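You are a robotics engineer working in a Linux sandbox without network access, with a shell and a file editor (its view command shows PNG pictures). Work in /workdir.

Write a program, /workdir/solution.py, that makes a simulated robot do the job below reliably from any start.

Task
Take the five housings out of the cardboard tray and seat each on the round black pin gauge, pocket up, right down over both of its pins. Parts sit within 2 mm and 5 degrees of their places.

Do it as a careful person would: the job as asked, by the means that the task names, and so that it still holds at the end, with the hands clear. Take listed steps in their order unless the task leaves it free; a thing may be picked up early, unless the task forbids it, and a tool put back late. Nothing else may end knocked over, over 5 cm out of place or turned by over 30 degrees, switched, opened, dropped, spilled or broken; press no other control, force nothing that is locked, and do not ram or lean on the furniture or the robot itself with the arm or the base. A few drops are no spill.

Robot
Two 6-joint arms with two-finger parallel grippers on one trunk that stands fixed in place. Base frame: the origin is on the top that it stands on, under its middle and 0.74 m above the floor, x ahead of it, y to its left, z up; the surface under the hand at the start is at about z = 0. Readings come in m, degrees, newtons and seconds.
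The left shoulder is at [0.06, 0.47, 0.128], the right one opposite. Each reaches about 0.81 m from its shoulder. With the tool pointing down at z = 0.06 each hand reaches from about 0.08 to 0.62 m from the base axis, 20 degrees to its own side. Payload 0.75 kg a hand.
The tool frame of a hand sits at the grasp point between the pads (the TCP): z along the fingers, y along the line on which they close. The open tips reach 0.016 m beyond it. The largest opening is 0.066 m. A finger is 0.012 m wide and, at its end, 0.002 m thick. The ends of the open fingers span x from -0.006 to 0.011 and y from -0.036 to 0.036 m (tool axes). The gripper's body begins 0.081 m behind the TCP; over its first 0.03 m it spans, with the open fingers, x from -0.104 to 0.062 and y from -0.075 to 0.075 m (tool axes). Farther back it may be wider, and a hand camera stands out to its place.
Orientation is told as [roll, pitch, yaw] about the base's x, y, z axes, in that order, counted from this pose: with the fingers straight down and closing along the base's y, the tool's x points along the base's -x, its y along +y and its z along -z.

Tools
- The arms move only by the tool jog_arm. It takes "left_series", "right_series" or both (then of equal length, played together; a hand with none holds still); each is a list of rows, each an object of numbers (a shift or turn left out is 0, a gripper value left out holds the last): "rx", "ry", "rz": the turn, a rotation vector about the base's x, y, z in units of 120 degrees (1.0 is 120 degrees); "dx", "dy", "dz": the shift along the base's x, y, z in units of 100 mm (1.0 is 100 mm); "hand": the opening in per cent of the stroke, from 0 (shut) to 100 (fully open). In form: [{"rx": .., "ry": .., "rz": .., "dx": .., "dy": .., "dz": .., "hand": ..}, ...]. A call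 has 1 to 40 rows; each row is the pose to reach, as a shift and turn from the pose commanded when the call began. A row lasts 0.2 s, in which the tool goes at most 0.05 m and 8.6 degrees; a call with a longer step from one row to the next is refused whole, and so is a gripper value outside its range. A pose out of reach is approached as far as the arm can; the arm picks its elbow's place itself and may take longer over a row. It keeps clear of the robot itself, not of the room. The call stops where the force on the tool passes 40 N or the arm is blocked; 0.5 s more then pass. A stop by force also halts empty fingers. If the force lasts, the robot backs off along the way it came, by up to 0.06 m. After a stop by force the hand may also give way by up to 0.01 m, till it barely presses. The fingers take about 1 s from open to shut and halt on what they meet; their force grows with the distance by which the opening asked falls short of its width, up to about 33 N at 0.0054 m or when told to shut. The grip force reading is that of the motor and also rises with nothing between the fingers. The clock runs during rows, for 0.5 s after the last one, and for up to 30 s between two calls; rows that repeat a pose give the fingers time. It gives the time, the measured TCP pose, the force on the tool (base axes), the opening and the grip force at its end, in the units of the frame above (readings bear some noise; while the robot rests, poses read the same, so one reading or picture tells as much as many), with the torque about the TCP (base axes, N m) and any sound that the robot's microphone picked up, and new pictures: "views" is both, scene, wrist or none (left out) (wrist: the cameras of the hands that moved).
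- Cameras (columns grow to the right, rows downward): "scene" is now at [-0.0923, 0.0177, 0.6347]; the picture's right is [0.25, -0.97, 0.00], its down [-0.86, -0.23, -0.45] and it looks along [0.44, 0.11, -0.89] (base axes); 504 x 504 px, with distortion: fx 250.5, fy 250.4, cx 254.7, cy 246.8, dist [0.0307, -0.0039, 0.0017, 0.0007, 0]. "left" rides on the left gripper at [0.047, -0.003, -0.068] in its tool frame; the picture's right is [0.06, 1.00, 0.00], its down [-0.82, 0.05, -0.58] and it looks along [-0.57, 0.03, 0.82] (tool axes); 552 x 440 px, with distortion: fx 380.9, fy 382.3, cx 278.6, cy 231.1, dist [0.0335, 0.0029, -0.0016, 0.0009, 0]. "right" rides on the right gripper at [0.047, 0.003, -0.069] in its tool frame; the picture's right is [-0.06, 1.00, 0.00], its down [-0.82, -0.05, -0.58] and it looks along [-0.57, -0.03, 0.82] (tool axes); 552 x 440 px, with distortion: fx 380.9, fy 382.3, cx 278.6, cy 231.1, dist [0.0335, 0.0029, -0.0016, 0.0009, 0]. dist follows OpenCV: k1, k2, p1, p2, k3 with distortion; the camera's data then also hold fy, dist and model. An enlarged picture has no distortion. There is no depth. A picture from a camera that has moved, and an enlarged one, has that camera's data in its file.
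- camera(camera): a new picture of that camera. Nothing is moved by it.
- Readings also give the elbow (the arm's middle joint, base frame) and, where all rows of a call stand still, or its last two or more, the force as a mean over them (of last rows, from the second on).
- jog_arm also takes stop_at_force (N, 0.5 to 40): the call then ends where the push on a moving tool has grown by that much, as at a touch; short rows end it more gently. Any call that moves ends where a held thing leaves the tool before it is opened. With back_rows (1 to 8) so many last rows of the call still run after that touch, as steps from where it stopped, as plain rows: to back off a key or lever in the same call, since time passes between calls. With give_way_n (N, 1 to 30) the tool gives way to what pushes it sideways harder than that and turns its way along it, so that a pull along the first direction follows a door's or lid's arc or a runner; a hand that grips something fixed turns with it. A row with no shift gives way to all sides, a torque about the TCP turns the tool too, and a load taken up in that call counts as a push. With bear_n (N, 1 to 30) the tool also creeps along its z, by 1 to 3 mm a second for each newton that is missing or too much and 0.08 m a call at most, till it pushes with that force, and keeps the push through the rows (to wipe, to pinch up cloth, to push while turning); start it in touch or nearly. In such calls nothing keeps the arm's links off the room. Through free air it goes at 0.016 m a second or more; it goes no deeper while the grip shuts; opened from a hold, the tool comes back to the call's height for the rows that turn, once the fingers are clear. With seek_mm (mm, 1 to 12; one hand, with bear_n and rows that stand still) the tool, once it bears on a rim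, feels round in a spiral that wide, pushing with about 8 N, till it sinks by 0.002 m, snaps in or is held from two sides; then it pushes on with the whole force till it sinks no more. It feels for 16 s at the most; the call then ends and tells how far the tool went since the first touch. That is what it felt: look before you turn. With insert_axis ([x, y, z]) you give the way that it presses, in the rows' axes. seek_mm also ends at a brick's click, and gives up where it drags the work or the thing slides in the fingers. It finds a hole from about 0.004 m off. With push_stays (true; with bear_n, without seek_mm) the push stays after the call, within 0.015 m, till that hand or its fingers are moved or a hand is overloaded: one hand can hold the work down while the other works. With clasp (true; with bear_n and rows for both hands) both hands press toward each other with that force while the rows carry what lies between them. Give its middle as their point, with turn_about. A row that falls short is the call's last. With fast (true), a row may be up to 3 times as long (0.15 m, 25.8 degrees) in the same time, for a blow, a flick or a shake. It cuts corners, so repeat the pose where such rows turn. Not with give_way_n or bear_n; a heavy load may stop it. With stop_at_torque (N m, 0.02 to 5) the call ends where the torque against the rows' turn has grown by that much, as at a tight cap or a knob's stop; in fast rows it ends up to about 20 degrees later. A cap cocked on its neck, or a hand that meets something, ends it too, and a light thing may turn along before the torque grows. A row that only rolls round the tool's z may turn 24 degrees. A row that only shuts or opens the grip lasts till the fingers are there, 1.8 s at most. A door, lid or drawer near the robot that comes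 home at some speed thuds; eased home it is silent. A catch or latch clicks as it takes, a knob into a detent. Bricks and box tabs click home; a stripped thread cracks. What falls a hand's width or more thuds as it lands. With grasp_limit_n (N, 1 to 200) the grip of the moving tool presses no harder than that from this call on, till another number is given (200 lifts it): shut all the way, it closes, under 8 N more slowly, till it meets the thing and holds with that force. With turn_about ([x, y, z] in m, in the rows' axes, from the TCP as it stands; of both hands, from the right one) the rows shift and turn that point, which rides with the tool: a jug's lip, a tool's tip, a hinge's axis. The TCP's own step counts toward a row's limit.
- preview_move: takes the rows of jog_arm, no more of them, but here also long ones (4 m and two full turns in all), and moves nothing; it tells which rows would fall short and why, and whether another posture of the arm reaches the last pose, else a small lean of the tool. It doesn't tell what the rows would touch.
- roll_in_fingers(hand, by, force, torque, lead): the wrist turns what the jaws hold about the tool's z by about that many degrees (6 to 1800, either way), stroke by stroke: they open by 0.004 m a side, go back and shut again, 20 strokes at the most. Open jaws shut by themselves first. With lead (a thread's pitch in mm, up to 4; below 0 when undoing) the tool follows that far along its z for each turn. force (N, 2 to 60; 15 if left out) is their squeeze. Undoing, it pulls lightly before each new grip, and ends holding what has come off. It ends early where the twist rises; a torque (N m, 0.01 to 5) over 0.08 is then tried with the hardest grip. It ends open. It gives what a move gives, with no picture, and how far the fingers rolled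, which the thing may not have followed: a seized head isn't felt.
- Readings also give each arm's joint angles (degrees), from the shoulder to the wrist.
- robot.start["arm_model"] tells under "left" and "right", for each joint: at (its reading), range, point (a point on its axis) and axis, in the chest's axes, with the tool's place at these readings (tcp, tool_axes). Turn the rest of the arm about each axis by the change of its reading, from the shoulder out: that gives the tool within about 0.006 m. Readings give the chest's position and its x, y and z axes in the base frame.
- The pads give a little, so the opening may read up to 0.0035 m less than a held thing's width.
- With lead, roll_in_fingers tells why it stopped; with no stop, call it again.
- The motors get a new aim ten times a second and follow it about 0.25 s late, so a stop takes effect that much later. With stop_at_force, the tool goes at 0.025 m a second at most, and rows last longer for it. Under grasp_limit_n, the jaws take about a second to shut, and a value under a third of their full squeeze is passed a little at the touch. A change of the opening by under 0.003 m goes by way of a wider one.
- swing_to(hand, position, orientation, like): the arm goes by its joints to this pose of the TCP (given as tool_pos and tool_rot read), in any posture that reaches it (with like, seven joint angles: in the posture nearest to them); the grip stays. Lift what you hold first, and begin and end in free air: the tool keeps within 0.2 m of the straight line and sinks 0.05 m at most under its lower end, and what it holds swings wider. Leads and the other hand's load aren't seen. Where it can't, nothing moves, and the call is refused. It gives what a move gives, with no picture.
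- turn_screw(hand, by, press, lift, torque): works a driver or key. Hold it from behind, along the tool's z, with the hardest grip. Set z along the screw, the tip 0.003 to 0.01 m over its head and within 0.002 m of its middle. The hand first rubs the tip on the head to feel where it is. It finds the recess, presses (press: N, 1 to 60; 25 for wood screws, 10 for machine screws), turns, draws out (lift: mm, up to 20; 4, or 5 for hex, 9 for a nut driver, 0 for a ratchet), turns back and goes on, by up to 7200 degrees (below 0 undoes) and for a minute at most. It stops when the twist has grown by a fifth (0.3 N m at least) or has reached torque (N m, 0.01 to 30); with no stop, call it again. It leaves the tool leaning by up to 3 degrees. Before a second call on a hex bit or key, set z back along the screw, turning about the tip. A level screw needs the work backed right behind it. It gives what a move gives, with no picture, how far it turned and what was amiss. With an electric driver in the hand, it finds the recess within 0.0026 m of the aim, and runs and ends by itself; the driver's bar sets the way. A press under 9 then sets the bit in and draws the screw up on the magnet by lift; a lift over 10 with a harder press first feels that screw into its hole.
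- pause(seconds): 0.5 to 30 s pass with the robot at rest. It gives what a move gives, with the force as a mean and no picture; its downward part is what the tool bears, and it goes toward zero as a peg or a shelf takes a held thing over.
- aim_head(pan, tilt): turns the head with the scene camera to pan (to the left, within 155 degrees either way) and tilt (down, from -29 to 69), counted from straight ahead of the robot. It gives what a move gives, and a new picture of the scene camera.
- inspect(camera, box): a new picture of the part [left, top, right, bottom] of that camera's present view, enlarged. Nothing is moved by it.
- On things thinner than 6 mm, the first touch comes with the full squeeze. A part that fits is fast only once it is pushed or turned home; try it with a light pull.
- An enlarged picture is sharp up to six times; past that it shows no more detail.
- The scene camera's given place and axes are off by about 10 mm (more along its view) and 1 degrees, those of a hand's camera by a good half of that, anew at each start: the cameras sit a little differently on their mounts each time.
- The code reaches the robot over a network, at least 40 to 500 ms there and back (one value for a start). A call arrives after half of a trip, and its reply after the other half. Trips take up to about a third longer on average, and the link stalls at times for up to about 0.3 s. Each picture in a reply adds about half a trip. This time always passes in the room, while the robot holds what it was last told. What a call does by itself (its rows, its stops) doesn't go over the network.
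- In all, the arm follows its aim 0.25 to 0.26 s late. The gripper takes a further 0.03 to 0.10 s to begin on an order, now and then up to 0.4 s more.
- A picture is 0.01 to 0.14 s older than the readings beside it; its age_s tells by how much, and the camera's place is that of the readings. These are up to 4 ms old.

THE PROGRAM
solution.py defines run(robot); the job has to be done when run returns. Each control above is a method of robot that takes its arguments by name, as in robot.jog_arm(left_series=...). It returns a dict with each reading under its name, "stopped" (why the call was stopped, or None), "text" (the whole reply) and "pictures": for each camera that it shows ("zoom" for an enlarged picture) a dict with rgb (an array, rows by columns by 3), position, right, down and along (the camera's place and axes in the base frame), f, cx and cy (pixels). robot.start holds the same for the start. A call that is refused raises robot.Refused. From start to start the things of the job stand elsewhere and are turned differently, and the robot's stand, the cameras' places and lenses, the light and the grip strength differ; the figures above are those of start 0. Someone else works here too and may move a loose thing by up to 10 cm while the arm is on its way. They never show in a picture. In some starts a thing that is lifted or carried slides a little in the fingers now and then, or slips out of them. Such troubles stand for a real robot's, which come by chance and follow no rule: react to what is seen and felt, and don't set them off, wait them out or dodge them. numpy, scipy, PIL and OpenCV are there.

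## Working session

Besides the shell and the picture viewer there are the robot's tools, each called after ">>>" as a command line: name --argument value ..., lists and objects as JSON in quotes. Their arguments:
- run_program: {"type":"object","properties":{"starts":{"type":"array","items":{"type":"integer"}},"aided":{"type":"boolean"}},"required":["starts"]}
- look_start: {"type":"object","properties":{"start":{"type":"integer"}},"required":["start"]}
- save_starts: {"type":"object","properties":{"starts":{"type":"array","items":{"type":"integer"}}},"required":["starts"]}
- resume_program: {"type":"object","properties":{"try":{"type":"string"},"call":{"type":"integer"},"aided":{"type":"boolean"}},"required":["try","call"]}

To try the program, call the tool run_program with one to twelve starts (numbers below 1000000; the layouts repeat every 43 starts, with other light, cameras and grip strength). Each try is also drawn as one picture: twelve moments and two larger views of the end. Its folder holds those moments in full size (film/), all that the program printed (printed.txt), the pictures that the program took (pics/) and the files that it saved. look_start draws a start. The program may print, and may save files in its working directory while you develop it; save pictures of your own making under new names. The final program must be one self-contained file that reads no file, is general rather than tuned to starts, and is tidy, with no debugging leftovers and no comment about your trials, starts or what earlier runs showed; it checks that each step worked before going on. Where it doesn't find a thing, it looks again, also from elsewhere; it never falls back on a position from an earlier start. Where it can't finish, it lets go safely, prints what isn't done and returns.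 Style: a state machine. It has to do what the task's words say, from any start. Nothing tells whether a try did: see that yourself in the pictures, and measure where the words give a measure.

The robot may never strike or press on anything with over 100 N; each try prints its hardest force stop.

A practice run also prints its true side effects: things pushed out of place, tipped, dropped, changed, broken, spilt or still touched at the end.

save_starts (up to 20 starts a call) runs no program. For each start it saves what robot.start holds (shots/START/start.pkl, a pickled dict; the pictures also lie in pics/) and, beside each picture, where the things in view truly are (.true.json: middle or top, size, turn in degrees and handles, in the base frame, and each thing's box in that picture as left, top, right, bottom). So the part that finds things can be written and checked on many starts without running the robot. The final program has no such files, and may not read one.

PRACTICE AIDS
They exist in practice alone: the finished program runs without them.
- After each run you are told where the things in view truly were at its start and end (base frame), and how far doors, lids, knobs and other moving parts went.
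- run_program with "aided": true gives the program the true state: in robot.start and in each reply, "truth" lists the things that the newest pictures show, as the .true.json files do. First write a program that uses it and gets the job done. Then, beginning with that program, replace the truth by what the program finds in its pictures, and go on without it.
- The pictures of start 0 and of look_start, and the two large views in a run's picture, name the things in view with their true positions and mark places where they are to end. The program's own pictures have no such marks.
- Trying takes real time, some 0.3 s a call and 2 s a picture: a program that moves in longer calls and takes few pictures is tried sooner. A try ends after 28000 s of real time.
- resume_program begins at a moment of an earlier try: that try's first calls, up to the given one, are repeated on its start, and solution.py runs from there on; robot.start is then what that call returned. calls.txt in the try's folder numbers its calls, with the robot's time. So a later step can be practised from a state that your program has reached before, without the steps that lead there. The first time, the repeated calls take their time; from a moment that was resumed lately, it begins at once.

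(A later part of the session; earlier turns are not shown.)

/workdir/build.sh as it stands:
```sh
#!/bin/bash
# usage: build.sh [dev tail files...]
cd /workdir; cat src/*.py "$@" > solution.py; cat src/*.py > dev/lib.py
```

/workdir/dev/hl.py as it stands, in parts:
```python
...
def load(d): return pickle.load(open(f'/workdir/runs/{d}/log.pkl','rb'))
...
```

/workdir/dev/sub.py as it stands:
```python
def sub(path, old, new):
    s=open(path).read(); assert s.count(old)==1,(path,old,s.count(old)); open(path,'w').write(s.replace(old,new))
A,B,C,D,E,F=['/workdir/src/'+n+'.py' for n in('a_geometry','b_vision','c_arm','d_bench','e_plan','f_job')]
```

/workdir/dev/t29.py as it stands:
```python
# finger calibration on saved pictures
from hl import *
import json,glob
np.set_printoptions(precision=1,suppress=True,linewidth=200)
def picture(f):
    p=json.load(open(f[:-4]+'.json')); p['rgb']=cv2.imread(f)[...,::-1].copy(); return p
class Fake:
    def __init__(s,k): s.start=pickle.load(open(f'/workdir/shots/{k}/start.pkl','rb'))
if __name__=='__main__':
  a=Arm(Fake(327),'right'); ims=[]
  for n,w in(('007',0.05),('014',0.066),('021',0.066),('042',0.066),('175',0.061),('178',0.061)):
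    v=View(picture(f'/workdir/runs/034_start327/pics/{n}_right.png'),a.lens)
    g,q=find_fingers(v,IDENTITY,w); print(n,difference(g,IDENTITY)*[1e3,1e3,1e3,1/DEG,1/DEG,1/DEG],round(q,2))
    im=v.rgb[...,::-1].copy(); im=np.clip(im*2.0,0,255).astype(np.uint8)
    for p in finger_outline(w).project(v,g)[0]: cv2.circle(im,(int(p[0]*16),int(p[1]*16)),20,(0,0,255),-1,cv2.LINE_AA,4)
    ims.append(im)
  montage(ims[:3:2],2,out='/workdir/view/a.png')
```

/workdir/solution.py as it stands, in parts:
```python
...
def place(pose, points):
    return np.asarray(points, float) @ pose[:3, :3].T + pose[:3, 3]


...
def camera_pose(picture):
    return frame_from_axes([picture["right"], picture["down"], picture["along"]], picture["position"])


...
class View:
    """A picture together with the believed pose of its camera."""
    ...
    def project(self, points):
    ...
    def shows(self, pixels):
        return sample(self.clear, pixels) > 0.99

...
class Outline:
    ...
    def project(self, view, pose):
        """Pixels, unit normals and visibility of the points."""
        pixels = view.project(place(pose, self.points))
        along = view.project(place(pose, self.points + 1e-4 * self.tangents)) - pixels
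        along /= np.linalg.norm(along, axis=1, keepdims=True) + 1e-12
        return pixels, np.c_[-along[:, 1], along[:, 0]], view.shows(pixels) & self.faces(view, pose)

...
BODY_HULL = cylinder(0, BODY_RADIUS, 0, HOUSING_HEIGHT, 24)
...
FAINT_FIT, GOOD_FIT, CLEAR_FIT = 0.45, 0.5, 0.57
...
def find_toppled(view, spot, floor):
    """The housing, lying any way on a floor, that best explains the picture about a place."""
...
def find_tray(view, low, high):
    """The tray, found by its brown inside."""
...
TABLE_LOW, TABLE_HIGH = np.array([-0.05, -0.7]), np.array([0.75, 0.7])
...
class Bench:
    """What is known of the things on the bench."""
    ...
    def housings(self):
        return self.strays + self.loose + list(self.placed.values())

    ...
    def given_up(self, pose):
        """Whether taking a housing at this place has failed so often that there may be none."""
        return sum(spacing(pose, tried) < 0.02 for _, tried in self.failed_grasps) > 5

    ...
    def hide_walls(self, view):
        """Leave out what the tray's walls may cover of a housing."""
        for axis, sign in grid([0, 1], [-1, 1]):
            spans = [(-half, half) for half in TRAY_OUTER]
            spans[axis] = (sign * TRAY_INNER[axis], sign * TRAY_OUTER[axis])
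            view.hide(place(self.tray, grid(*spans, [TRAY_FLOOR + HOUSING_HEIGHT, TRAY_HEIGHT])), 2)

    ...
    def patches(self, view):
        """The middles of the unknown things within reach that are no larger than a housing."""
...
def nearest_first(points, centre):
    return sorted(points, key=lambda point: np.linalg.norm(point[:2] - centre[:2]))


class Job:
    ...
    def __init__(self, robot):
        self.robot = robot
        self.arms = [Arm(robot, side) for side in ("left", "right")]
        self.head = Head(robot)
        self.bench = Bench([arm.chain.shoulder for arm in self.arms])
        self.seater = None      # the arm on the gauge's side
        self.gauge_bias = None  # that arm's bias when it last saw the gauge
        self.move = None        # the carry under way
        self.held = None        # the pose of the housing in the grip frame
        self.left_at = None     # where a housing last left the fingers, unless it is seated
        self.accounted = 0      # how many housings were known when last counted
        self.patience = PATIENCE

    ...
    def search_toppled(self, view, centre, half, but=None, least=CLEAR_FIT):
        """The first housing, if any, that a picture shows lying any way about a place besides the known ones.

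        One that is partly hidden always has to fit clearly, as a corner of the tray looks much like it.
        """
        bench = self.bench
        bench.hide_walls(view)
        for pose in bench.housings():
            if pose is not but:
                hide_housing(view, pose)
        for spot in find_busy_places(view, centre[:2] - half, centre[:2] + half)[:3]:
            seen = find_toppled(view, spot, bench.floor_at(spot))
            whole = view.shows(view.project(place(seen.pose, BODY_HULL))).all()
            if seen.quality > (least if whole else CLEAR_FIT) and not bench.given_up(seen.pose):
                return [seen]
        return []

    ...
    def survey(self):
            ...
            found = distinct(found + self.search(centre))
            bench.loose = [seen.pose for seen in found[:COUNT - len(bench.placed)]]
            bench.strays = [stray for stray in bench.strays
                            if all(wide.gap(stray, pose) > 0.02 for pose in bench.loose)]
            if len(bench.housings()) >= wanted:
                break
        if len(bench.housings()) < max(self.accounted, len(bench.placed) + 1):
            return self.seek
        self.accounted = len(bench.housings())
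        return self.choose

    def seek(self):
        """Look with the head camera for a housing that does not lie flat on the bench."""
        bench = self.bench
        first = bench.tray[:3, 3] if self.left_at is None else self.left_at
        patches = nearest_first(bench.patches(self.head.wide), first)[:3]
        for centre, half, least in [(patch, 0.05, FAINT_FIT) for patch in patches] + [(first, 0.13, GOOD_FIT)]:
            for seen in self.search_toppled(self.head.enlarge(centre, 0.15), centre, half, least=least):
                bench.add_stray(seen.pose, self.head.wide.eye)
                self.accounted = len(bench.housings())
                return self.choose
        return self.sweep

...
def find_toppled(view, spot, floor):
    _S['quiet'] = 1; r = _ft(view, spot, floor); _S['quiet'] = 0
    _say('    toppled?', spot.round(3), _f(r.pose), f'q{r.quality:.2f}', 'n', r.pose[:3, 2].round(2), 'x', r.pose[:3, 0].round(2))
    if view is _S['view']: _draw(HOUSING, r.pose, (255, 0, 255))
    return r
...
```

```bash
cd /workdir && for s in 357 349; do echo == $s; grep -E "MISCH|toppled\?|weak|move|seek|sweep|ALL|TROUBLE" runs/047_start$s/diag.txt | sed 's/ n \[.*//' | cut -c1-150 | awk '!(/toppled/ && /q0\.[0-3]/)' | head -42; done
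```

```text
== 357
[16] MISCHIEF left (227.8,85.6,3.0 y-112.0 t0.0) 323 -38 -> (327.7,153.6,36.8 y-83.7 t87.0) tray
[62] seek t=86
[63]     toppled? [0.309 0.147 0.025] (333.6,147.0,29.1 y-64.4 t91.4) q0.64
[63]    move left (333.8,147.1,29.0 y-64.4 t91.4) diam 320 -75 merit 7.7 -> (315.0,-7.7,24.2 y15.0 t40.0) None
[66]     toppled? [0.311 0.147 0.025] (309.3,129.3,29.9 y-139.1 t98.9) q0.53
[66]     weak/wide q0.61 [-15.4,-5.8,-18.0,-6.3,2.3,0.4]
[69] TROUBLE take Trouble('the housing is no longer where it was') | truth 
[90] seek t=129
[91]     toppled? [0.309 0.147 0.025] (333.9,147.1,28.9 y-64.0 t91.5) q0.66
[91]    move left (334.1,147.2,28.6 y-64.0 t91.5) diam 320 -75 merit 7.7 -> (315.0,-7.7,24.2 y15.0 t40.0) None
[94]     toppled? [0.312 0.146 0.025] (309.7,130.2,28.6 y-143.0 t96.0) q0.50
[94]     weak/wide q0.50 [-17.9,-4.4,-15.0,-3.4,8.2,-0.0]
[97] TROUBLE take Trouble('the housing is no longer where it was') | truth 
[118] seek t=169
[119]     toppled? [0.309 0.147 0.025] (333.9,147.1,28.9 y-64.1 t91.5) q0.65
[119]    move left (334.1,147.2,28.7 y-64.1 t91.5) diam 320 -75 merit 7.7 -> (315.0,-7.7,24.2 y15.0 t40.0) None
[122]     toppled? [0.312 0.146 0.025] (309.1,128.7,27.9 y-139.0 t99.0) q0.58
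[122]     weak/wide q0.60 [-18.3,-3.5,-13.4,-5.1,4.7,0.0]
[128]     weak/wide q0.44 [1.8,0.9,0.6,-3.0,-5.3,0.7]
[128] TROUBLE take Trouble('the housing is no longer where it was') | truth 
[149] seek t=216
[150]     toppled? [0.309 0.148 0.025] (333.5,147.0,29.3 y-63.9 t91.3) q0.67
[150]    move left (334.0,147.2,28.7 y-63.9 t91.3) diam 320 -75 merit 7.6 -> (315.0,-7.7,24.2 y15.0 t40.0) None
[153]     toppled? [0.312 0.147 0.025] (317.3,143.9,28.8 y-67.3 t80.7) q0.48
[153]     weak/wide q0.49 [-17.4,-4.6,-15.5,6.2,23.4,-1.2]
[153]    move left (334.0,147.2,28.7 y-87.1 t91.3) diam 340 -75 merit 7.3 -> (314.9,-8.1,28.0 y0.0 t40.0) None
[155]     toppled? [0.313 0.144 0.025] (310.7,129.2,31.3 y-134.4 t95.7) q0.54
[155]     weak/wide q0.47 [-16.7,-4.2,-12.8,-8.4,-5.2,0.6]
[155]    move left (334.0,147.2,28.7 y-78.4 t91.3) diam 330 -75 merit 7.2 -> (314.7,-8.6,26.2 y15.0 t40.0) None
[157]     toppled? [0.313 0.144 0.025] (310.9,126.2,21.2 y-137.1 t94.9) q0.58
[157]     weak/wide q0.52 [-17.1,-5.7,-14.1,-10.8,-4.1,0.5]
[157]    move left (310.3,127.9,29.5 y-137.1 t94.9) diam 190 -90 merit 9.6 -> (313.5,-7.6,23.7 y150.0 t55.0) None
[159]     toppled? [0.312 0.141 0.025] (321.0,138.0,26.1 y-66.9 t86.9) q0.58
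[159]     weak/wide q0.40 [2.5,-5.3,-2.2,9.5,13.2,0.7]
[159]    move left (319.7,137.1,31.0 y-66.9 t86.9) diam 310 -75 merit 8.9 -> (314.9,-8.1,21.5 y30.0 t40.0) None
[161]     toppled? [0.317 0.139 0.025] (311.7,124.0,20.2 y94.9 t95.8) q0.64
[161]     weak/wide q0.65 [0.6,1.9,-11.5,0.6,7.0,-2.4]
[173]     weak/wide q0.46 [0.5,0.6,0.2,-3.4,-8.7,-1.9]
[173]     weak/wide q0.51 [0.6,0.7,0.2,-7.0,-15.2,-1.4]
[175]     weak/wide q0.63 [-0.6,-0.3,-1.2,0.1,-2.0,0.1]
[177]     weak/wide q0.49 [0.0,-0.2,-0.1,-0.1,0.1,-0.3]
[177]     weak/wide q0.49 [0.0,-0.1,-0.1,-0.1,0.1,-0.3]
== 349
[16] MISCHIEF left (289.7,61.4,3.0 y99.8 t0.0) 310 -46 -> (291.3,117.7,31.7 y-64.2 t87.0) tray
[22] MISCHIEF left (289.7,61.4,3.0 y99.8 t0.0) 310 -46 -> (291.3,117.7,31.7 y-64.2 t87.0) tray
[64] seek t=97
[65]     toppled? [0.294 0.123 0.025] (291.6,114.9,28.3 y-58.0 t90.6) q0.57
[65] sweep t=97
[68]     toppled? [0.274 0.114 0.025] (292.1,116.6,28.3 y-35.6 t90.8) q0.54
[70]     toppled? [0.272 0.119 0.025] (290.8,120.7,34.2 y-18.9 t96.2) q0.54
[72]     toppled? [0.438 0.091 0.025] (459.9,63.1,28.6 y128.3 t142.2) q0.41
[75]     toppled? [ 0.319 -0.041  0.025] (332.0,-40.3,25.9 y-85.7 t61.1) q0.48
[75]     toppled? [ 0.239 -0.046  0.025] (193.8,-34.0,31.3 y34.6 t154.7) q0.58
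[83]     toppled? [0.167 0.004 0.025] (183.8,-38.8,27.9 y50.0 t165.2) q0.43
[83]     toppled? [ 0.171 -0.067  0.025] (188.0,-35.0,21.2 y173.9 t178.7) q0.51
[87]     toppled? [ 0.461 -0.156  0.025] (471.2,-158.8,26.3 y-5.1 t93.2) q0.42
[87]     toppled? [ 0.47  -0.209  0.025] (494.2,-193.5,20.9 y106.4 t59.4) q0.41
[87]     toppled? [ 0.472 -0.095  0.025] (499.9,-118.1,31.2 y86.4 t125.4) q0.44
[92]     toppled? [0.272 0.383 0.025] (251.7,352.0,19.6 y38.6 t58.1) q0.46
[95]     toppled? [ 0.161 -0.122  0.025] (179.9,-92.7,27.4 y129.9 t148.9) q0.49
[105]     toppled? [ 0.458 -0.297  0.025] (470.4,-268.4,31.1 y-141.0 t120.4) q0.43
[105]     toppled? [ 0.47  -0.232  0.025] (495.3,-239.9,10.7 y76.8 t25.5) q0.41
[114] TROUBLE sweep Trouble('a housing is missing') | truth 
[119]    move right (191.9,-33.2,3.0 y73.9 t0.0) pinch 288 0 merit 8.2 -> (360.0,-370.0,0.0 y15.0 t0.0) None
[147]    move right (349.8,-370.8,0.0 y15.3 t0.0) diam 0 0 merit 12.0 -> (174.4,-269.9,17.5 y35.4 t0.0) 3
[152]    move right (349.8,-370.8,0.0 y15.3 t0.0) diam 0 0 merit 12.0 -> (174.4,-269.9,17.5 y35.4 t0.0) 3
[191]    move left (213.3,86.6,3.0 y-79.4 t0.0) diam 15 0 merit 12.0 -> (230.0,0.0,3.0 y60.0 t0.0) None
[219]    move right (230.5,-0.2,3.0 y60.5 t0.0) diam 0 0 merit 11.9 -> (249.8,-295.3,17.5 y107.4 t0.0) 4
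[264]    move left (272.6,217.1,3.0 y-68.7 t0.0) pinch 288 0 merit 8.4 -> (230.0,0.0,3.0 y0.0 t0.0) None
[279] TROUBLE carry Trouble('the left arm stopped: stopped in row 15 (left hand): the held thing left the tool; the commanded pose is now the measured
[289]    move left (266.4,217.9,3.0 y-64.2 t0.0) pinch 288 0 merit 8.3 -> (230.0,0.0,3.0 y0.0 t0.0) None
[318]    move right (230.2,-0.5,3.0 y0.6 t0.0) diam 0 0 merit 11.3 -> (175.3,-190.4,17.5 y-36.6 t0.0) 2
[323]    move right (230.2,-0.5,3.0 y0.6 t0.0) diam 0 0 merit 11.3 -> (175.3,-190.4,17.5 y-36.6 t0.0) 2
[364]    move left (121.7,273.3,3.0 y104.6 t0.0) pinch 288 15 merit 5.0 -> (230.0,40.0,3.0 y120.0 t0.0) None
[394]    move right (228.5,40.0,3.0 y119.7 t0.0) diam 0 0 merit 9.2 -> (297.2,-231.4,17.5 y179.4 t0.0) 0
[447] seek t=892
[448]     toppled? [0.292 0.124 0.025] (289.9,116.5,28.3 y-62.4 t90.8) q0.53
[448]     toppled? [0.266 0.112 0.025] (290.2,116.5,28.0 y-62.9 t90.7) q0.53
[448] sweep t=892
[451]     toppled? [0.267 0.122 0.025] (291.0,118.9,30.7 y4.7 t94.9) q0.55
[453]     toppled? [0.273 0.123 0.025] (291.9,116.0,27.7 y-14.6 t90.4) q0.56
[459]     toppled? [0.302 0.068 0.025] (286.0,114.3,24.9 y-57.5 t88.8) q0.71
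[459]    move left (285.0,111.2,28.5 y-57.5 t88.8) diam 310 -60 merit 5.6 -> (231.2,3.4,15.2 y-60.0 t25.0) None
[462]     toppled? [0.289 0.108 0.025] (292.3,116.7,28.3 y-60.9 t91.1) q0.58
[462]     weak/wide q0.57 [7.3,5.7,-0.7,8.7,13.8,-0.1]
```

```bash
cd /workdir/dev && python - <<'EOF'
from sub import *
sub(F,'''        One that is partly hidden always has to fit clearly, as a corner of the tray looks much like it.
''','''        The more of it is hidden, the better it has to fit, as a corner of the tray then looks much like it.
''')
sub(F,'''            whole = view.shows(view.project(place(seen.pose, BODY_HULL))).all()
            if seen.quality > (least if whole else CLEAR_FIT) and not bench.given_up(seen.pose):''',
'''            hidden = 1 - view.shows(view.project(place(seen.pose, BODY_HULL))).mean()
            if seen.quality > min(least + 0.25 * hidden, CLEAR_FIT) and not bench.given_up(seen.pose):''')
sub(F,'''        patches = nearest_first(bench.patches(self.head.wide), first)[:3]
        for centre, half, least in [(patch, 0.05, FAINT_FIT) for patch in patches] + [(first, 0.13, GOOD_FIT)]:
''','''        searches = [(patch, 0.05, FAINT_FIT) for patch in nearest_first(bench.patches(self.head.wide), first)[:3]]
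        searches += [(first, 0.13, GOOD_FIT)] + [(centre, 0.13, FAINT_FIT) for centre in self.missed_at]
        for centre, half, least in searches:
''')
sub(F,'''        self.accounted = 0      # how''','''        self.missed_at = []     # the places about which a sweep has been in vain
        self.accounted = 0      # how''')
sub(F,'''        self.accounted = len(bench.housings())
        self.patience -= 15
''','''        self.accounted = len(bench.housings())
        self.missed_at.append(first)
        self.patience -= 15
''')
EOF
cd .. && ./build.sh && cd dev && cat > t42.py <<'EOF'
from t38 import *
st,log=load('047_start349'); V=pickle.load(open('/workdir/runs/047_start349/views.pkl','rb'))
for n in(65,448):
    w=[v for v in V if v['n']>n][0]
    p=pic(log[n-1][2]['pictures']['zoom']); z=View(p,camera_pose(p))
    k=max(i for i in range(n) if 'scene' in (log[i][2].get('pictures') or {})); q=pic(log[k][2]['pictures']['scene']); v=View(q,camera_pose(q))
    b=Bench([]); b.gauge=w['gauge']; b.tray=find_tray(v,TABLE_LOW,TABLE_HIGH).pose; b.hide_walls(z)
    s=find_toppled(z,np.array([0.29,0.12,0.025]),0.003); print(s.quality,1-z.shows(z.project(place(s.pose,BODY_HULL))).mean())
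EOF
python t42.py; cd ..; awk 'length>120' solution.py | wc -l
```

```text
0.5259926970191069 0.125
0.4960530604583764 0.14583333333333337
0
```

```bash
cd /workdir && ./build.sh && python -c "import solution" && diff dev/final_49b4eca3.py solution.py | grep '^>' | cut -c1-125; grep -c "pickle\|imwrite\|truth\|open(" solution.py; md5sum solution.py; cp solution.py dev/final_$(md5sum solution.py | cut -c1-8).py
```

```text
> FAINT_FIT, GOOD_FIT, CLEAR_FIT = 0.45, 0.5, 0.57
>     def sort_by_colour(self, view, grain=2):
>         bare, foreign = (ndimage.binary_opening(seen & kind, iterations=grain) for kind in (alike, ~alike))
>     def hide_known(self, view):
> 
>     def patches(self, view):
>         """The middles of the unknown things within reach that are no larger than a housing."""
>         self.hide_known(view)
>         points, _, foreign = self.sort_by_colour(view, 1)
>         labels, count = ndimage.label(ndimage.binary_dilation(foreign, iterations=2))
>         groups = [points[labels == label] for label in range(1, count + 1)]
>         middles = [group.mean(0) for group in groups if np.ptp(group, axis=0).max() < 0.1]
>         return [middle for middle in middles if np.linalg.norm(middle) < 0.7]
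> 
>     def map_clutter(self, view):
>         """Map the distance to whatever differs from the bench's colour and is not a known thing."""
>         self.hide_known(view)
>         self.missed_at = []     # the places about which a sweep has been in vain
>     def search_toppled(self, view, centre, half, but=None, least=CLEAR_FIT):
>         """The first housing, if any, that a picture shows lying any way about a place besides the known ones.
> 
>         The more of it is hidden, the better it has to fit, as a corner of the tray then looks much like it.
>         """
>             hidden = 1 - view.shows(view.project(place(seen.pose, BODY_HULL))).mean()
>             if seen.quality > min(least + 0.25 * hidden, CLEAR_FIT) and not bench.given_up(seen.pose):
>             found = self.search_toppled(view, centre, 0.04, but=housing)
>             if expected.quality > (found[0].quality - 0.04 if found else FAINT_FIT):
>                 found = [expected]
>         least = FAINT_FIT if toppled(move.housing) else GOOD_FIT
>         if seen.quality < least or misfit(seen.pose, move.housing)[0] > 0.006:
>         first = bench.tray[:3, 3] if self.left_at is None else self.left_at
>         searches = [(patch, 0.05, FAINT_FIT) for patch in nearest_first(bench.patches(self.head.wide), first)[:3]]
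>         searches += [(first, 0.13, GOOD_FIT)] + [(centre, 0.13, FAINT_FIT) for centre in self.missed_at]
>         for centre, half, least in searches:
>             for seen in self.search_toppled(self.head.enlarge(centre, 0.15), centre, half, least=least):
>                 bench.add_stray(seen.pose, self.head.wide.eye)
>                 self.accounted = len(bench.housings())
>                 return self.choose
>         self.missed_at.append(first)
0
313e906d7a0062e28c120864032d94e2  solution.py
```

>>> run_program --starts '[357,361,362,363,364,365,366,367,368,369,370,371]'

```text
start 357: the program ran to its end; ended at 690 s after 378 calls; force stops 0; side effects: none; picture: runs/048_start357/film.png
truly, at the start (base frame, m): deburred housing middle [0.251, 0.293, 0.012], turned 116.0 degrees; deburred housing middle [0.334, 0.196, 0.012], turned -74.0 degrees; deburred housing middle [0.224, 0.075, 0.012], turned -112.0 degrees; deburred housing middle [0.354, 0.062, 0.012], turned -41.0 degrees; deburred housing middle [0.238, -0.032, 0.012], turned 96.0 degrees; gauging leaflet middle [0.559, -0.128, 0.133], turned -94.0 degrees; tagged cardboard tray middle [0.267, 0.139, 0.026], turned 10.0 degrees
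truly, at the end (base frame, m): deburred housing middle [0.348, -0.178, 0.027], turned -108.0 degrees; deburred housing middle [0.39, -0.235, 0.027], turned -180.0 degrees; deburred housing middle [0.282, -0.2, 0.027], turned -36.0 degrees; deburred housing middle [0.349, -0.292, 0.027], turned 108.0 degrees; deburred housing middle [0.282, -0.27, 0.027], turned 36.0 degrees; tagged cardboard tray middle [0.268, 0.139, 0.026], turned 10.0 degrees; gauging leaflet middle [0.559, -0.128, 0.133], turned -94.0 degrees
All housings are seated.

start 361: the program ran to its end; ended at 591 s after 352 calls; force stops 0; side effects: none; picture: runs/048_start361/film.png
truly, at the start (base frame, m): deburred housing middle [0.291, 0.307, 0.012], turned 82.0 degrees; deburred housing middle [0.38, 0.249, 0.012], turned -112.0 degrees; deburred housing middle [0.316, 0.193, 0.012], turned 73.0 degrees; deburred housing middle [0.385, 0.087, 0.012], turned 112.0 degrees; deburred housing middle [0.179, -0.045, 0.009], turned -33.0 degrees; tagged cardboard tray middle [0.352, 0.18, 0.026], turned 3.0 degrees; gauging leaflet middle [0.616, -0.146, 0.133], turned -92.0 degrees
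truly, at the end (base frame, m): deburred housing middle [0.349, -0.178, 0.027], turned -108.0 degrees; deburred housing middle [0.39, -0.235, 0.027], turned 180.0 degrees; deburred housing middle [0.282, -0.2, 0.027], turned -36.0 degrees; deburred housing middle [0.349, -0.292, 0.027], turned 108.0 degrees; deburred housing middle [0.281, -0.271, 0.027], turned 36.0 degrees; tagged cardboard tray middle [0.352, 0.18, 0.026], turned 3.0 degrees; gauging leaflet middle [0.616, -0.146, 0.133], turned -92.0 degrees
All housings are seated.

start 362: the program ran to its end; ended at 757 s after 377 calls; force stops 0; side effects: none; picture: runs/048_start362/film.png
truly, at the start (base frame, m): deburred housing middle [0.307, 0.313, 0.012], turned 93.0 degrees; deburred housing middle [0.403, 0.195, 0.012], turned -98.0 degrees; deburred housing middle [0.326, 0.18, 0.012], turned 62.0 degrees; deburred housing middle [0.375, 0.081, 0.012], turned 122.0 degrees; deburred housing middle [0.313, 0.017, 0.012], turned 2.0 degrees; tagged cardboard tray middle [0.359, 0.161, 0.026], turned -8.0 degrees; gauging leaflet middle [0.651, -0.036, 0.133], turned -90.0 degrees
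truly, at the end (base frame, m): deburred housing middle [0.349, -0.178, 0.027], turned -108.0 degrees; deburred housing middle [0.39, -0.235, 0.027], turned 180.0 degrees; deburred housing middle [0.282, -0.199, 0.027], turned -36.0 degrees; deburred housing middle [0.349, -0.292, 0.027], turned 108.0 degrees; deburred housing middle [0.282, -0.27, 0.027], turned 36.0 degrees; tagged cardboard tray middle [0.359, 0.161, 0.026], turned -8.0 degrees
carry: the left arm stopped: stopped in row 15 (left hand): the held thing left the tool; the commanded pose is now the measured one
carry: the left arm stopped: stopped in row 13 (left hand): the held thing left the tool; the commanded pose is now the measured one
All housings are seated.

start 363: the program ran to its end; ended at 841 s after 389 calls; force stops 0; side effects: none; picture: runs/048_start363/film.png
truly, at the start (base frame, m): deburred housing middle [0.353, 0.302, 0.012], turned 48.0 degrees; deburred housing middle [0.421, 0.202, 0.012], turned 73.0 degrees; deburred housing middle [0.29, 0.169, 0.012], turned -67.0 degrees; deburred housing middle [0.4, 0.118, 0.012], turned 85.0 degrees; deburred housing middle [0.364, 0.02, 0.012], turned -10.0 degrees; tagged cardboard tray middle [0.36, 0.186, 0.026], turned -12.0 degrees; gauging leaflet middle [0.65, -0.035, 0.133], turned -91.0 degrees
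truly, at the end (base frame, m): deburred housing middle [0.348, -0.178, 0.027], turned -108.0 degrees; deburred housing middle [0.39, -0.235, 0.027], turned 180.0 degrees; deburred housing middle [0.281, -0.2, 0.027], turned -36.0 degrees; deburred housing middle [0.349, -0.292, 0.027], turned 108.0 degrees; deburred housing middle [0.282, -0.27, 0.027], turned 36.0 degrees; tagged cardboard tray middle [0.36, 0.186, 0.026], turned -12.0 degrees
take: the housing is no longer where it was
All housings are seated.

start 364: the program ran to its end; ended at 584 s after 348 calls; force stops 0; side effects: none; picture: runs/048_start364/film.png
truly, at the start (base frame, m): deburred housing middle [0.311, 0.315, 0.012], turned 0.0 degrees; deburred housing middle [0.424, 0.225, 0.012], turned 17.0 degrees; deburred housing middle [0.298, 0.139, 0.012], turned -85.0 degrees; deburred housing middle [0.408, 0.074, 0.012], turned 139.0 degrees; deburred housing middle [0.387, -0.038, 0.012], turned -61.0 degrees; tagged cardboard tray middle [0.37, 0.146, 0.026], turned 9.0 degrees; gauging leaflet middle [0.651, -0.126, 0.133], turned -86.0 degrees
truly, at the end (base frame, m): deburred housing middle [0.349, -0.178, 0.027], turned -108.0 degrees; deburred housing middle [0.39, -0.235, 0.027], turned -179.0 degrees; deburred housing middle [0.281, -0.2, 0.027], turned -36.0 degrees; deburred housing middle [0.349, -0.292, 0.027], turned 108.0 degrees; deburred housing middle [0.281, -0.271, 0.027], turned 36.0 degrees; tagged cardboard tray middle [0.37, 0.146, 0.026], turned 9.0 degrees
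All housings are seated.

start 365: the program ran to its end; ended at 694 s after 387 calls; force stops 0; side effects: none; picture: runs/048_start365/film.png
truly, at the start (base frame, m): deburred housing middle [0.244, 0.282, 0.012], turned 1.0 degrees; deburred housing middle [0.335, 0.209, 0.012], turned -120.0 degrees; deburred housing middle [0.264, 0.162, 0.012], turned 65.0 degrees; deburred housing middle [0.349, 0.088, 0.012], turned 88.0 degrees; deburred housing middle [0.22, -0.005, 0.012], turned -48.0 degrees; tagged cardboard tray middle [0.298, 0.144, 0.026], turned -5.0 degrees; gauging leaflet middle [0.574, -0.043, 0.133], turned -91.0 degrees
truly, at the end (base frame, m): deburred housing middle [0.349, -0.178, 0.027], turned -108.0 degrees; deburred housing middle [0.39, -0.235, 0.027], turned 180.0 degrees; deburred housing middle [0.282, -0.2, 0.027], turned -36.0 degrees; deburred housing middle [0.348, -0.292, 0.027], turned 107.0 degrees; deburred housing middle [0.282, -0.27, 0.027], turned 36.0 degrees; tagged cardboard tray middle [0.298, 0.144, 0.026], turned -5.0 degrees
take: the housing is no longer where it was
All housings are seated.

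start 366: the program ran to its end; ended at 674 s after 390 calls; force stops 0; side effects: none; picture: runs/048_start366/film.png
truly, at the start (base frame, m): deburred housing middle [0.213, 0.277, 0.012], turned -53.0 degrees; deburred housing middle [0.301, 0.2, 0.012], turned -87.0 degrees; deburred housing middle [0.219, 0.18, 0.012], turned 62.0 degrees; deburred housing middle [0.267, 0.081, 0.012], turned 122.0 degrees; deburred housing middle [0.169, -0.009, 0.012], turned -9.0 degrees; gauging leaflet middle [0.568, -0.074, 0.133], turned -83.0 degrees; tagged cardboard tray middle [0.251, 0.161, 0.026], turned -8.0 degrees
truly, at the end (base frame, m): deburred housing middle [0.349, -0.178, 0.027], turned -108.0 degrees; deburred housing middle [0.39, -0.235, 0.027], turned 180.0 degrees; deburred housing middle [0.282, -0.2, 0.027], turned -36.0 degrees; deburred housing middle [0.349, -0.292, 0.027], turned 108.0 degrees; deburred housing middle [0.282, -0.27, 0.027], turned 36.0 degrees; tagged cardboard tray middle [0.252, 0.16, 0.026], turned -8.0 degrees
take: the housing is no longer where it was
All housings are seated.

start 367: the program ran to its end; ended at 918 s after 511 calls; force stops 0; side effects: none; picture: runs/048_start367/film.png
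truly, at the start (base frame, m): deburred housing middle [0.244, 0.335, 0.012], turned 23.0 degrees; deburred housing middle [0.318, 0.245, 0.012], turned -112.0 degrees; deburred housing middle [0.237, 0.182, 0.012], turned 101.0 degrees; deburred housing middle [0.335, 0.059, 0.012], turned -125.0 degrees; deburred housing middle [0.223, 0.01, 0.012], turned -91.0 degrees; tagged cardboard tray middle [0.29, 0.176, 0.026], turned 3.0 degrees; gauging leaflet middle [0.572, -0.166, 0.133], turned -96.0 degrees
truly, at the end (base frame, m): deburred housing middle [0.349, -0.178, 0.027], turned -108.0 degrees; deburred housing middle [0.39, -0.235, 0.027], turned -180.0 degrees; deburred housing middle [0.282, -0.2, 0.027], turned -36.0 degrees; deburred housing middle [0.349, -0.292, 0.027], turned 108.0 degrees; deburred housing middle [0.282, -0.27, 0.027], turned 36.0 degrees; tagged cardboard tray middle [0.29, 0.176, 0.026], turned 3.0 degrees; gauging leaflet middle [0.572, -0.166, 0.133], turned -96.0 degrees
take: the housing is no longer where it was
carry: the left arm stopped: stopped in row 13 (left hand): the held thing left the tool; the commanded pose is now the measured one
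carry: the left arm stopped: stopped in row 19 (left hand): the held thing left the tool; the commanded pose is now the measured one
carry: the right arm stopped: stopped in row 12 (right hand): the held thing left the tool; the commanded pose is now the measured one
All housings are seated.

start 368: the program ran to its end; ended at 796 s after 379 calls; force stops 0; side effects: none; picture: runs/048_start368/film.png
truly, at the start (base frame, m): deburred housing middle [0.282, 0.294, 0.012], turned 84.0 degrees; deburred housing middle [0.31, 0.182, 0.012], turned -116.0 degrees; deburred housing middle [0.215, 0.162, 0.012], turned -17.0 degrees; deburred housing middle [0.303, 0.038, 0.012], turned 129.0 degrees; deburred housing middle [0.249, -0.033, 0.012], turned 9.0 degrees; tagged cardboard tray middle [0.277, 0.115, 0.026], turned -1.0 degrees; gauging leaflet middle [0.596, -0.102, 0.133], turned -86.0 degrees
truly, at the end (base frame, m): deburred housing middle [0.39, -0.235, 0.027], turned -180.0 degrees; deburred housing middle [0.349, -0.178, 0.027], turned -108.0 degrees; deburred housing middle [0.282, -0.2, 0.027], turned -36.0 degrees; deburred housing middle [0.349, -0.292, 0.027], turned 108.0 degrees; deburred housing middle [0.282, -0.27, 0.027], turned 36.0 degrees; tagged cardboard tray middle [0.278, 0.115, 0.026], turned -1.0 degrees
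take: the housing is no longer where it was
All housings are seated.

start 369: the program ran to its end; ended at 636 s after 337 calls; force stops 0; side effects: none; picture: runs/048_start369/film.png
truly, at the start (base frame, m): deburred housing middle [0.328, 0.306, 0.012], turned -19.0 degrees; deburred housing middle [0.383, 0.227, 0.012], turned -114.0 degrees; deburred housing middle [0.289, 0.133, 0.012], turned 101.0 degrees; deburred housing middle [0.381, 0.083, 0.012], turned 131.0 degrees; deburred housing middle [0.362, -0.013, 0.012], turned -113.0 degrees; tagged cardboard tray middle [0.353, 0.159, 0.026], turned 1.0 degrees; gauging leaflet middle [0.647, -0.165, 0.133], turned -93.0 degrees
truly, at the end (base frame, m): deburred housing middle [0.349, -0.178, 0.027], turned -108.0 degrees; deburred housing middle [0.39, -0.235, 0.027], turned -179.0 degrees; deburred housing middle [0.281, -0.2, 0.027], turned -36.0 degrees; deburred housing middle [0.348, -0.292, 0.027], turned 108.0 degrees; deburred housing middle [0.282, -0.27, 0.027], turned 36.0 degrees; tagged cardboard tray middle [0.353, 0.159, 0.026], turned 1.0 degrees
All housings are seated.

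start 370: the program ran to its end; ended at 660 s after 385 calls; force stops 0; side effects: none; picture: runs/048_start370/film.png
truly, at the start (base frame, m): deburred housing middle [0.147, 0.241, 0.012], turned 154.0 degrees; deburred housing middle [0.251, 0.24, 0.012], turned -82.0 degrees; deburred housing middle [0.175, 0.137, 0.012], turned 83.0 degrees; deburred housing middle [0.223, 0.057, 0.012], turned -164.0 degrees; deburred housing middle [0.222, -0.012, 0.012], turned -165.0 degrees; tagged cardboard tray middle [0.212, 0.13, 0.026], turned 13.0 degrees; gauging leaflet middle [0.622, -0.172, 0.133], turned -92.0 degrees
truly, at the end (base frame, m): deburred housing middle [0.349, -0.178, 0.027], turned -108.0 degrees; deburred housing middle [0.39, -0.235, 0.027], turned 180.0 degrees; deburred housing middle [0.282, -0.2, 0.027], turned -36.0 degrees; deburred housing middle [0.282, -0.27, 0.027], turned 36.0 degrees; deburred housing middle [0.349, -0.292, 0.027], turned 108.0 degrees; tagged cardboard tray middle [0.213, 0.13, 0.026], turned 13.0 degrees; gauging leaflet middle [0.622, -0.172, 0.133], turned -92.0 degrees
take: the housing is no longer where it was
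carry: the left arm stopped: stopped in row 12 (left hand): the held thing left the tool; the commanded pose is now the measured one
All housings are seated.

start 371: the program ran to its end; ended at 887 s after 433 calls; force stops 0; side effects: none; picture: runs/048_start371/film.png
truly, at the start (base frame, m): deburred housing middle [0.396, 0.314, 0.012], turned -137.0 degrees; deburred housing middle [0.475, 0.181, 0.012], turned 9.0 degrees; deburred housing middle [0.354, 0.122, 0.012], turned -121.0 degrees; deburred housing middle [0.461, 0.069, 0.012], turned 133.0 degrees; deburred housing middle [0.405, -0.031, 0.012], turned 112.0 degrees; tagged cardboard tray middle [0.431, 0.144, 0.026], turned 3.0 degrees; gauging leaflet middle [0.665, -0.116, 0.133], turned -91.0 degrees
truly, at the end (base frame, m): deburred housing middle [0.349, -0.178, 0.027], turned -108.0 degrees; deburred housing middle [0.39, -0.235, 0.027], turned 180.0 degrees; deburred housing middle [0.349, -0.292, 0.027], turned 108.0 degrees; deburred housing middle [0.282, -0.199, 0.027], turned -36.0 degrees; deburred housing middle [0.282, -0.27, 0.027], turned 36.0 degrees; tagged cardboard tray middle [0.431, 0.144, 0.026], turned 3.0 degrees
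carry: the right arm stopped: stopped in row 11 (right hand): the held thing left the tool; the commanded pose is now the measured one
take: the housing is no longer where it was
All housings are seated.
```

>>> run_program --starts '[372,373,374,375,376,377,378,379,380,381,382,383]'

```text
start 372: the program ran to its end; ended at 706 s after 382 calls; force stops 0; side effects: none; picture: runs/049_start372/film.png
truly, at the start (base frame, m): deburred housing middle [0.325, 0.396, 0.012], turned 73.0 degrees; deburred housing middle [0.356, 0.276, 0.012], turned -115.0 degrees; deburred housing middle [0.266, 0.265, 0.012], turned 56.0 degrees; deburred housing middle [0.39, 0.172, 0.012], turned 23.0 degrees; deburred housing middle [0.073, 0.071, 0.009], turned -87.0 degrees; tagged cardboard tray middle [0.324, 0.209, 0.026], turned 0.0 degrees; gauging leaflet middle [0.587, -0.187, 0.133], turned -83.0 degrees
truly, at the end (base frame, m): deburred housing middle [0.299, -0.128, 0.027], turned -108.0 degrees; deburred housing middle [0.34, -0.185, 0.027], turned -180.0 degrees; deburred housing middle [0.232, -0.15, 0.027], turned -36.0 degrees; deburred housing middle [0.299, -0.242, 0.027], turned 108.0 degrees; deburred housing middle [0.232, -0.22, 0.027], turned 36.0 degrees; tagged cardboard tray middle [0.324, 0.209, 0.026], turned 0.0 degrees; gauging leaflet middle [0.587, -0.187, 0.133], turned -83.0 degrees
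All housings are seated.

start 373: the program ran to its end; ended at 559 s after 320 calls; force stops 0; side effects: none; picture: runs/049_start373/film.png
truly, at the start (base frame, m): deburred housing middle [0.279, 0.284, 0.012], turned -33.0 degrees; deburred housing middle [0.313, 0.194, 0.012], turned -128.0 degrees; deburred housing middle [0.22, 0.186, 0.012], turned -92.0 degrees; deburred housing middle [0.276, 0.054, 0.012], turned 117.0 degrees; deburred housing middle [0.208, -0.003, 0.012], turned -3.0 degrees; gauging leaflet middle [0.579, -0.09, 0.133], turned -87.0 degrees; tagged cardboard tray middle [0.267, 0.135, 0.026], turned -13.0 degrees
truly, at the end (base frame, m): deburred housing middle [0.349, -0.178, 0.027], turned -108.0 degrees; deburred housing middle [0.282, -0.2, 0.027], turned -36.0 degrees; deburred housing middle [0.39, -0.235, 0.027], turned -179.0 degrees; deburred housing middle [0.349, -0.292, 0.027], turned 108.0 degrees; deburred housing middle [0.282, -0.27, 0.027], turned 36.0 degrees; tagged cardboard tray middle [0.267, 0.135, 0.026], turned -13.0 degrees
take: the housing is no longer where it was
All housings are seated.

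start 374: the program ran to its end; ended at 704 s after 368 calls; force stops 0; side effects: none; picture: runs/049_start374/film.png
truly, at the start (base frame, m): deburred housing middle [0.299, 0.266, 0.012], turned -16.0 degrees; deburred housing middle [0.358, 0.19, 0.012], turned -111.0 degrees; deburred housing middle [0.275, 0.141, 0.012], turned 3.0 degrees; deburred housing middle [0.388, 0.098, 0.012], turned -63.0 degrees; deburred housing middle [0.282, -0.07, 0.012], turned -156.0 degrees; tagged cardboard tray middle [0.332, 0.12, 0.026], turned 4.0 degrees; gauging leaflet middle [0.58, -0.127, 0.133], turned -94.0 degrees
truly, at the end (base frame, m): deburred housing middle [0.299, -0.178, 0.027], turned -108.0 degrees; deburred housing middle [0.34, -0.235, 0.027], turned -180.0 degrees; deburred housing middle [0.232, -0.2, 0.027], turned -36.0 degrees; deburred housing middle [0.299, -0.292, 0.027], turned 108.0 degrees; deburred housing middle [0.231, -0.27, 0.027], turned 36.0 degrees; tagged cardboard tray middle [0.332, 0.12, 0.026], turned 4.0 degrees; gauging leaflet middle [0.58, -0.127, 0.133], turned -94.0 degrees
All housings are seated.

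start 375: the program ran to its end; ended at 728 s after 369 calls; force stops 0; side effects: none; picture: runs/049_start375/film.png
truly, at the start (base frame, m): deburred housing middle [0.334, 0.321, 0.012], turned -34.0 degrees; deburred housing middle [0.384, 0.211, 0.012], turned -113.0 degrees; deburred housing middle [0.327, 0.094, 0.012], turned 72.0 degrees; deburred housing middle [0.426, 0.075, 0.012], turned -23.0 degrees; deburred housing middle [0.092, 0.0, 0.009], turned -101.0 degrees; tagged cardboard tray middle [0.355, 0.143, 0.026], turned 2.0 degrees; gauging leaflet middle [0.614, -0.143, 0.133], turned -89.0 degrees
truly, at the end (base frame, m): deburred housing middle [0.349, -0.178, 0.027], turned -108.0 degrees; deburred housing middle [0.39, -0.235, 0.027], turned 180.0 degrees; deburred housing middle [0.282, -0.27, 0.027], turned 36.0 degrees; deburred housing middle [0.349, -0.292, 0.027], turned 108.0 degrees; deburred housing middle [0.282, -0.2, 0.027], turned -36.0 degrees; tagged cardboard tray middle [0.355, 0.142, 0.026], turned 2.0 degrees; gauging leaflet middle [0.614, -0.143, 0.133], turned -89.0 degrees
All housings are seated.

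start 376: the program ran to its end; ended at 785 s after 377 calls; force stops 0; side effects: none; picture: runs/049_start376/film.png
truly, at the start (base frame, m): deburred housing middle [0.304, 0.317, 0.012], turned -165.0 degrees; deburred housing middle [0.357, 0.239, 0.012], turned -109.0 degrees; deburred housing middle [0.271, 0.185, 0.012], turned 157.0 degrees; deburred housing middle [0.367, 0.095, 0.012], turned 136.0 degrees; deburred housing middle [0.322, 0.018, 0.012], turned 16.0 degrees; tagged cardboard tray middle [0.332, 0.169, 0.026], turned 6.0 degrees; gauging leaflet middle [0.631, -0.155, 0.133], turned -95.0 degrees
truly, at the end (base frame, m): deburred housing middle [0.349, -0.178, 0.027], turned -108.0 degrees; deburred housing middle [0.39, -0.235, 0.027], turned 180.0 degrees; deburred housing middle [0.282, -0.2, 0.027], turned -36.0 degrees; deburred housing middle [0.349, -0.292, 0.027], turned 108.0 degrees; deburred housing middle [0.282, -0.27, 0.027], turned 36.0 degrees; tagged cardboard tray middle [0.332, 0.169, 0.026], turned 6.0 degrees; gauging leaflet middle [0.631, -0.155, 0.133], turned -95.0 degrees
take: the housing is no longer where it was
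All housings are seated.

start 377: the program ran to its end; ended at 687 s after 394 calls; force stops 0; side effects: none; picture: runs/049_start377/film.png
truly, at the start (base frame, m): deburred housing middle [0.285, 0.312, 0.012], turned -84.0 degrees; deburred housing middle [0.41, 0.273, 0.012], turned -67.0 degrees; deburred housing middle [0.303, 0.227, 0.012], turned 76.0 degrees; deburred housing middle [0.374, 0.142, 0.012], turned 136.0 degrees; deburred housing middle [0.328, 0.065, 0.012], turned 16.0 degrees; tagged cardboard tray middle [0.339, 0.216, 0.026], turned 6.0 degrees; gauging leaflet middle [0.59, -0.115, 0.133], turned -89.0 degrees
truly, at the end (base frame, m): deburred housing middle [0.349, -0.128, 0.027], turned -107.0 degrees; deburred housing middle [0.39, -0.185, 0.027], turned -180.0 degrees; deburred housing middle [0.282, -0.149, 0.027], turned -36.0 degrees; deburred housing middle [0.349, -0.242, 0.027], turned 108.0 degrees; deburred housing middle [0.282, -0.22, 0.027], turned 36.0 degrees; tagged cardboard tray middle [0.339, 0.216, 0.026], turned 6.0 degrees
carry: the left arm stopped: stopped in row 12 (left hand): the held thing left the tool; the commanded pose is now the measured one
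All housings are seated.

start 378: the program ran to its end; ended at 676 s after 371 calls; force stops 0; side effects: none; picture: runs/049_start378/film.png
truly, at the start (base frame, m): deburred housing middle [0.253, 0.335, 0.012], turned 84.0 degrees; deburred housing middle [0.406, 0.203, 0.009], turned 115.0 degrees; deburred housing middle [0.24, 0.227, 0.012], turned 94.0 degrees; deburred housing middle [0.274, 0.092, 0.012], turned 116.0 degrees; deburred housing middle [0.206, 0.034, 0.012], turned -4.0 degrees; tagged cardboard tray middle [0.266, 0.172, 0.026], turned -14.0 degrees; gauging leaflet middle [0.623, -0.124, 0.133], turned -88.0 degrees
truly, at the end (base frame, m): deburred housing middle [0.349, -0.178, 0.027], turned -108.0 degrees; deburred housing middle [0.282, -0.2, 0.027], turned -36.0 degrees; deburred housing middle [0.39, -0.235, 0.027], turned 180.0 degrees; deburred housing middle [0.349, -0.292, 0.027], turned 108.0 degrees; deburred housing middle [0.282, -0.27, 0.027], turned 36.0 degrees; tagged cardboard tray middle [0.266, 0.172, 0.026], turned -14.0 degrees
take: the housing is no longer where it was
All housings are seated.

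start 379: the program ran to its end; ended at 671 s after 384 calls; force stops 0; side effects: none; picture: runs/049_start379/film.png
truly, at the start (base frame, m): deburred housing middle [0.411, 0.347, 0.012], turned 113.0 degrees; deburred housing middle [0.444, 0.248, 0.012], turned -112.0 degrees; deburred housing middle [0.38, 0.192, 0.012], turned 73.0 degrees; deburred housing middle [0.486, 0.15, 0.012], turned -71.0 degrees; deburred housing middle [0.434, -0.006, 0.012], turned -123.0 degrees; tagged cardboard tray middle [0.416, 0.179, 0.026], turned 3.0 degrees; gauging leaflet middle [0.662, -0.107, 0.133], turned -92.0 degrees
truly, at the end (base frame, m): deburred housing middle [0.348, -0.178, 0.027], turned -107.0 degrees; deburred housing middle [0.39, -0.235, 0.027], turned -179.0 degrees; deburred housing middle [0.282, -0.2, 0.027], turned -36.0 degrees; deburred housing middle [0.349, -0.292, 0.027], turned 108.0 degrees; deburred housing middle [0.282, -0.27, 0.027], turned 36.0 degrees; tagged cardboard tray middle [0.416, 0.179, 0.026], turned 3.0 degrees
take: the housing is no longer where it was
All housings are seated.

start 380: the program ran to its end; ended at 685 s after 382 calls; force stops 0; side effects: none; picture: runs/049_start380/film.png
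truly, at the start (base frame, m): deburred housing middle [0.242, 0.301, 0.012], turned -148.0 degrees; deburred housing middle [0.326, 0.171, 0.012], turned -168.0 degrees; deburred housing middle [0.184, 0.083, 0.012], turned -147.0 degrees; deburred housing middle [0.31, -0.013, 0.012], turned -46.0 degrees; deburred housing middle [0.179, -0.039, 0.012], turned 30.0 degrees; gauging leaflet middle [0.538, -0.083, 0.133], turned -90.0 degrees; tagged cardboard tray middle [0.262, 0.117, 0.026], turned -10.0 degrees
truly, at the end (base frame, m): deburred housing middle [0.249, -0.178, 0.027], turned -108.0 degrees; deburred housing middle [0.29, -0.235, 0.027], turned -180.0 degrees; deburred housing middle [0.182, -0.199, 0.027], turned -36.0 degrees; deburred housing middle [0.249, -0.292, 0.027], turned 108.0 degrees; deburred housing middle [0.182, -0.27, 0.027], turned 36.0 degrees; tagged cardboard tray middle [0.262, 0.116, 0.026], turned -10.0 degrees; gauging leaflet middle [0.538, -0.083, 0.133], turned -90.0 degrees
take: the housing is no longer where it was
All housings are seated.

start 381: the program ran to its end; ended at 730 s after 375 calls; force stops 0; side effects: none; picture: runs/049_start381/film.png
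truly, at the start (base frame, m): deburred housing middle [0.396, 0.357, 0.012], turned 90.0 degrees; deburred housing middle [0.422, 0.261, 0.012], turned -114.0 degrees; deburred housing middle [0.334, 0.231, 0.012], turned 90.0 degrees; deburred housing middle [0.456, 0.158, 0.012], turned -62.0 degrees; deburred housing middle [0.368, 0.044, 0.012], turned 11.0 degrees; tagged cardboard tray middle [0.391, 0.193, 0.026], turned 1.0 degrees; gauging leaflet middle [0.637, -0.184, 0.133], turned -92.0 degrees
truly, at the end (base frame, m): deburred housing middle [0.349, -0.128, 0.027], turned -108.0 degrees; deburred housing middle [0.39, -0.185, 0.027], turned -180.0 degrees; deburred housing middle [0.282, -0.15, 0.027], turned -36.0 degrees; deburred housing middle [0.349, -0.242, 0.027], turned 108.0 degrees; deburred housing middle [0.282, -0.22, 0.027], turned 36.0 degrees; tagged cardboard tray middle [0.391, 0.193, 0.026], turned 1.0 degrees; gauging leaflet middle [0.637, -0.184, 0.133], turned -92.0 degrees
All housings are seated.

start 382: the program ran to its end; ended at 686 s after 376 calls; force stops 0; side effects: none; picture: runs/049_start382/film.png
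truly, at the start (base frame, m): deburred housing middle [0.15, 0.279, 0.012], turned -39.0 degrees; deburred housing middle [0.247, 0.164, 0.012], turned -94.0 degrees; deburred housing middle [0.187, 0.057, 0.012], turned 102.0 degrees; deburred housing middle [0.285, 0.061, 0.012], turned 142.0 degrees; deburred housing middle [0.206, -0.04, 0.012], turned -70.0 degrees; tagged cardboard tray middle [0.243, 0.13, 0.026], turned 12.0 degrees; gauging leaflet middle [0.529, -0.168, 0.133], turned -92.0 degrees
truly, at the end (base frame, m): deburred housing middle [0.249, -0.178, 0.027], turned -108.0 degrees; deburred housing middle [0.29, -0.235, 0.027], turned 180.0 degrees; deburred housing middle [0.249, -0.292, 0.027], turned 108.0 degrees; deburred housing middle [0.182, -0.199, 0.027], turned -36.0 degrees; deburred housing middle [0.182, -0.27, 0.027], turned 36.0 degrees; gauging leaflet middle [0.529, -0.168, 0.133], turned -92.0 degrees; tagged cardboard tray middle [0.243, 0.13, 0.026], turned 12.0 degrees
All housings are seated.

start 383: the program ran to its end; ended at 647 s after 379 calls; force stops 0; side effects: none; picture: runs/049_start383/film.png
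truly, at the start (base frame, m): deburred housing middle [0.224, 0.27, 0.012], turned -91.0 degrees; deburred housing middle [0.329, 0.198, 0.012], turned -104.0 degrees; deburred housing middle [0.246, 0.139, 0.012], turned -109.0 degrees; deburred housing middle [0.368, 0.103, 0.012], turned 87.0 degrees; deburred housing middle [0.308, -0.054, 0.012], turned 177.0 degrees; tagged cardboard tray middle [0.311, 0.125, 0.026], turned 11.0 degrees; gauging leaflet middle [0.609, -0.139, 0.133], turned -79.0 degrees
truly, at the end (base frame, m): deburred housing middle [0.349, -0.178, 0.027], turned -108.0 degrees; deburred housing middle [0.39, -0.235, 0.027], turned 180.0 degrees; deburred housing middle [0.282, -0.2, 0.027], turned -36.0 degrees; deburred housing middle [0.349, -0.292, 0.027], turned 108.0 degrees; deburred housing middle [0.282, -0.27, 0.027], turned 36.0 degrees; tagged cardboard tray middle [0.311, 0.125, 0.026], turned 11.0 degrees; gauging leaflet middle [0.609, -0.139, 0.133], turned -79.0 degrees
All housings are seated.
```

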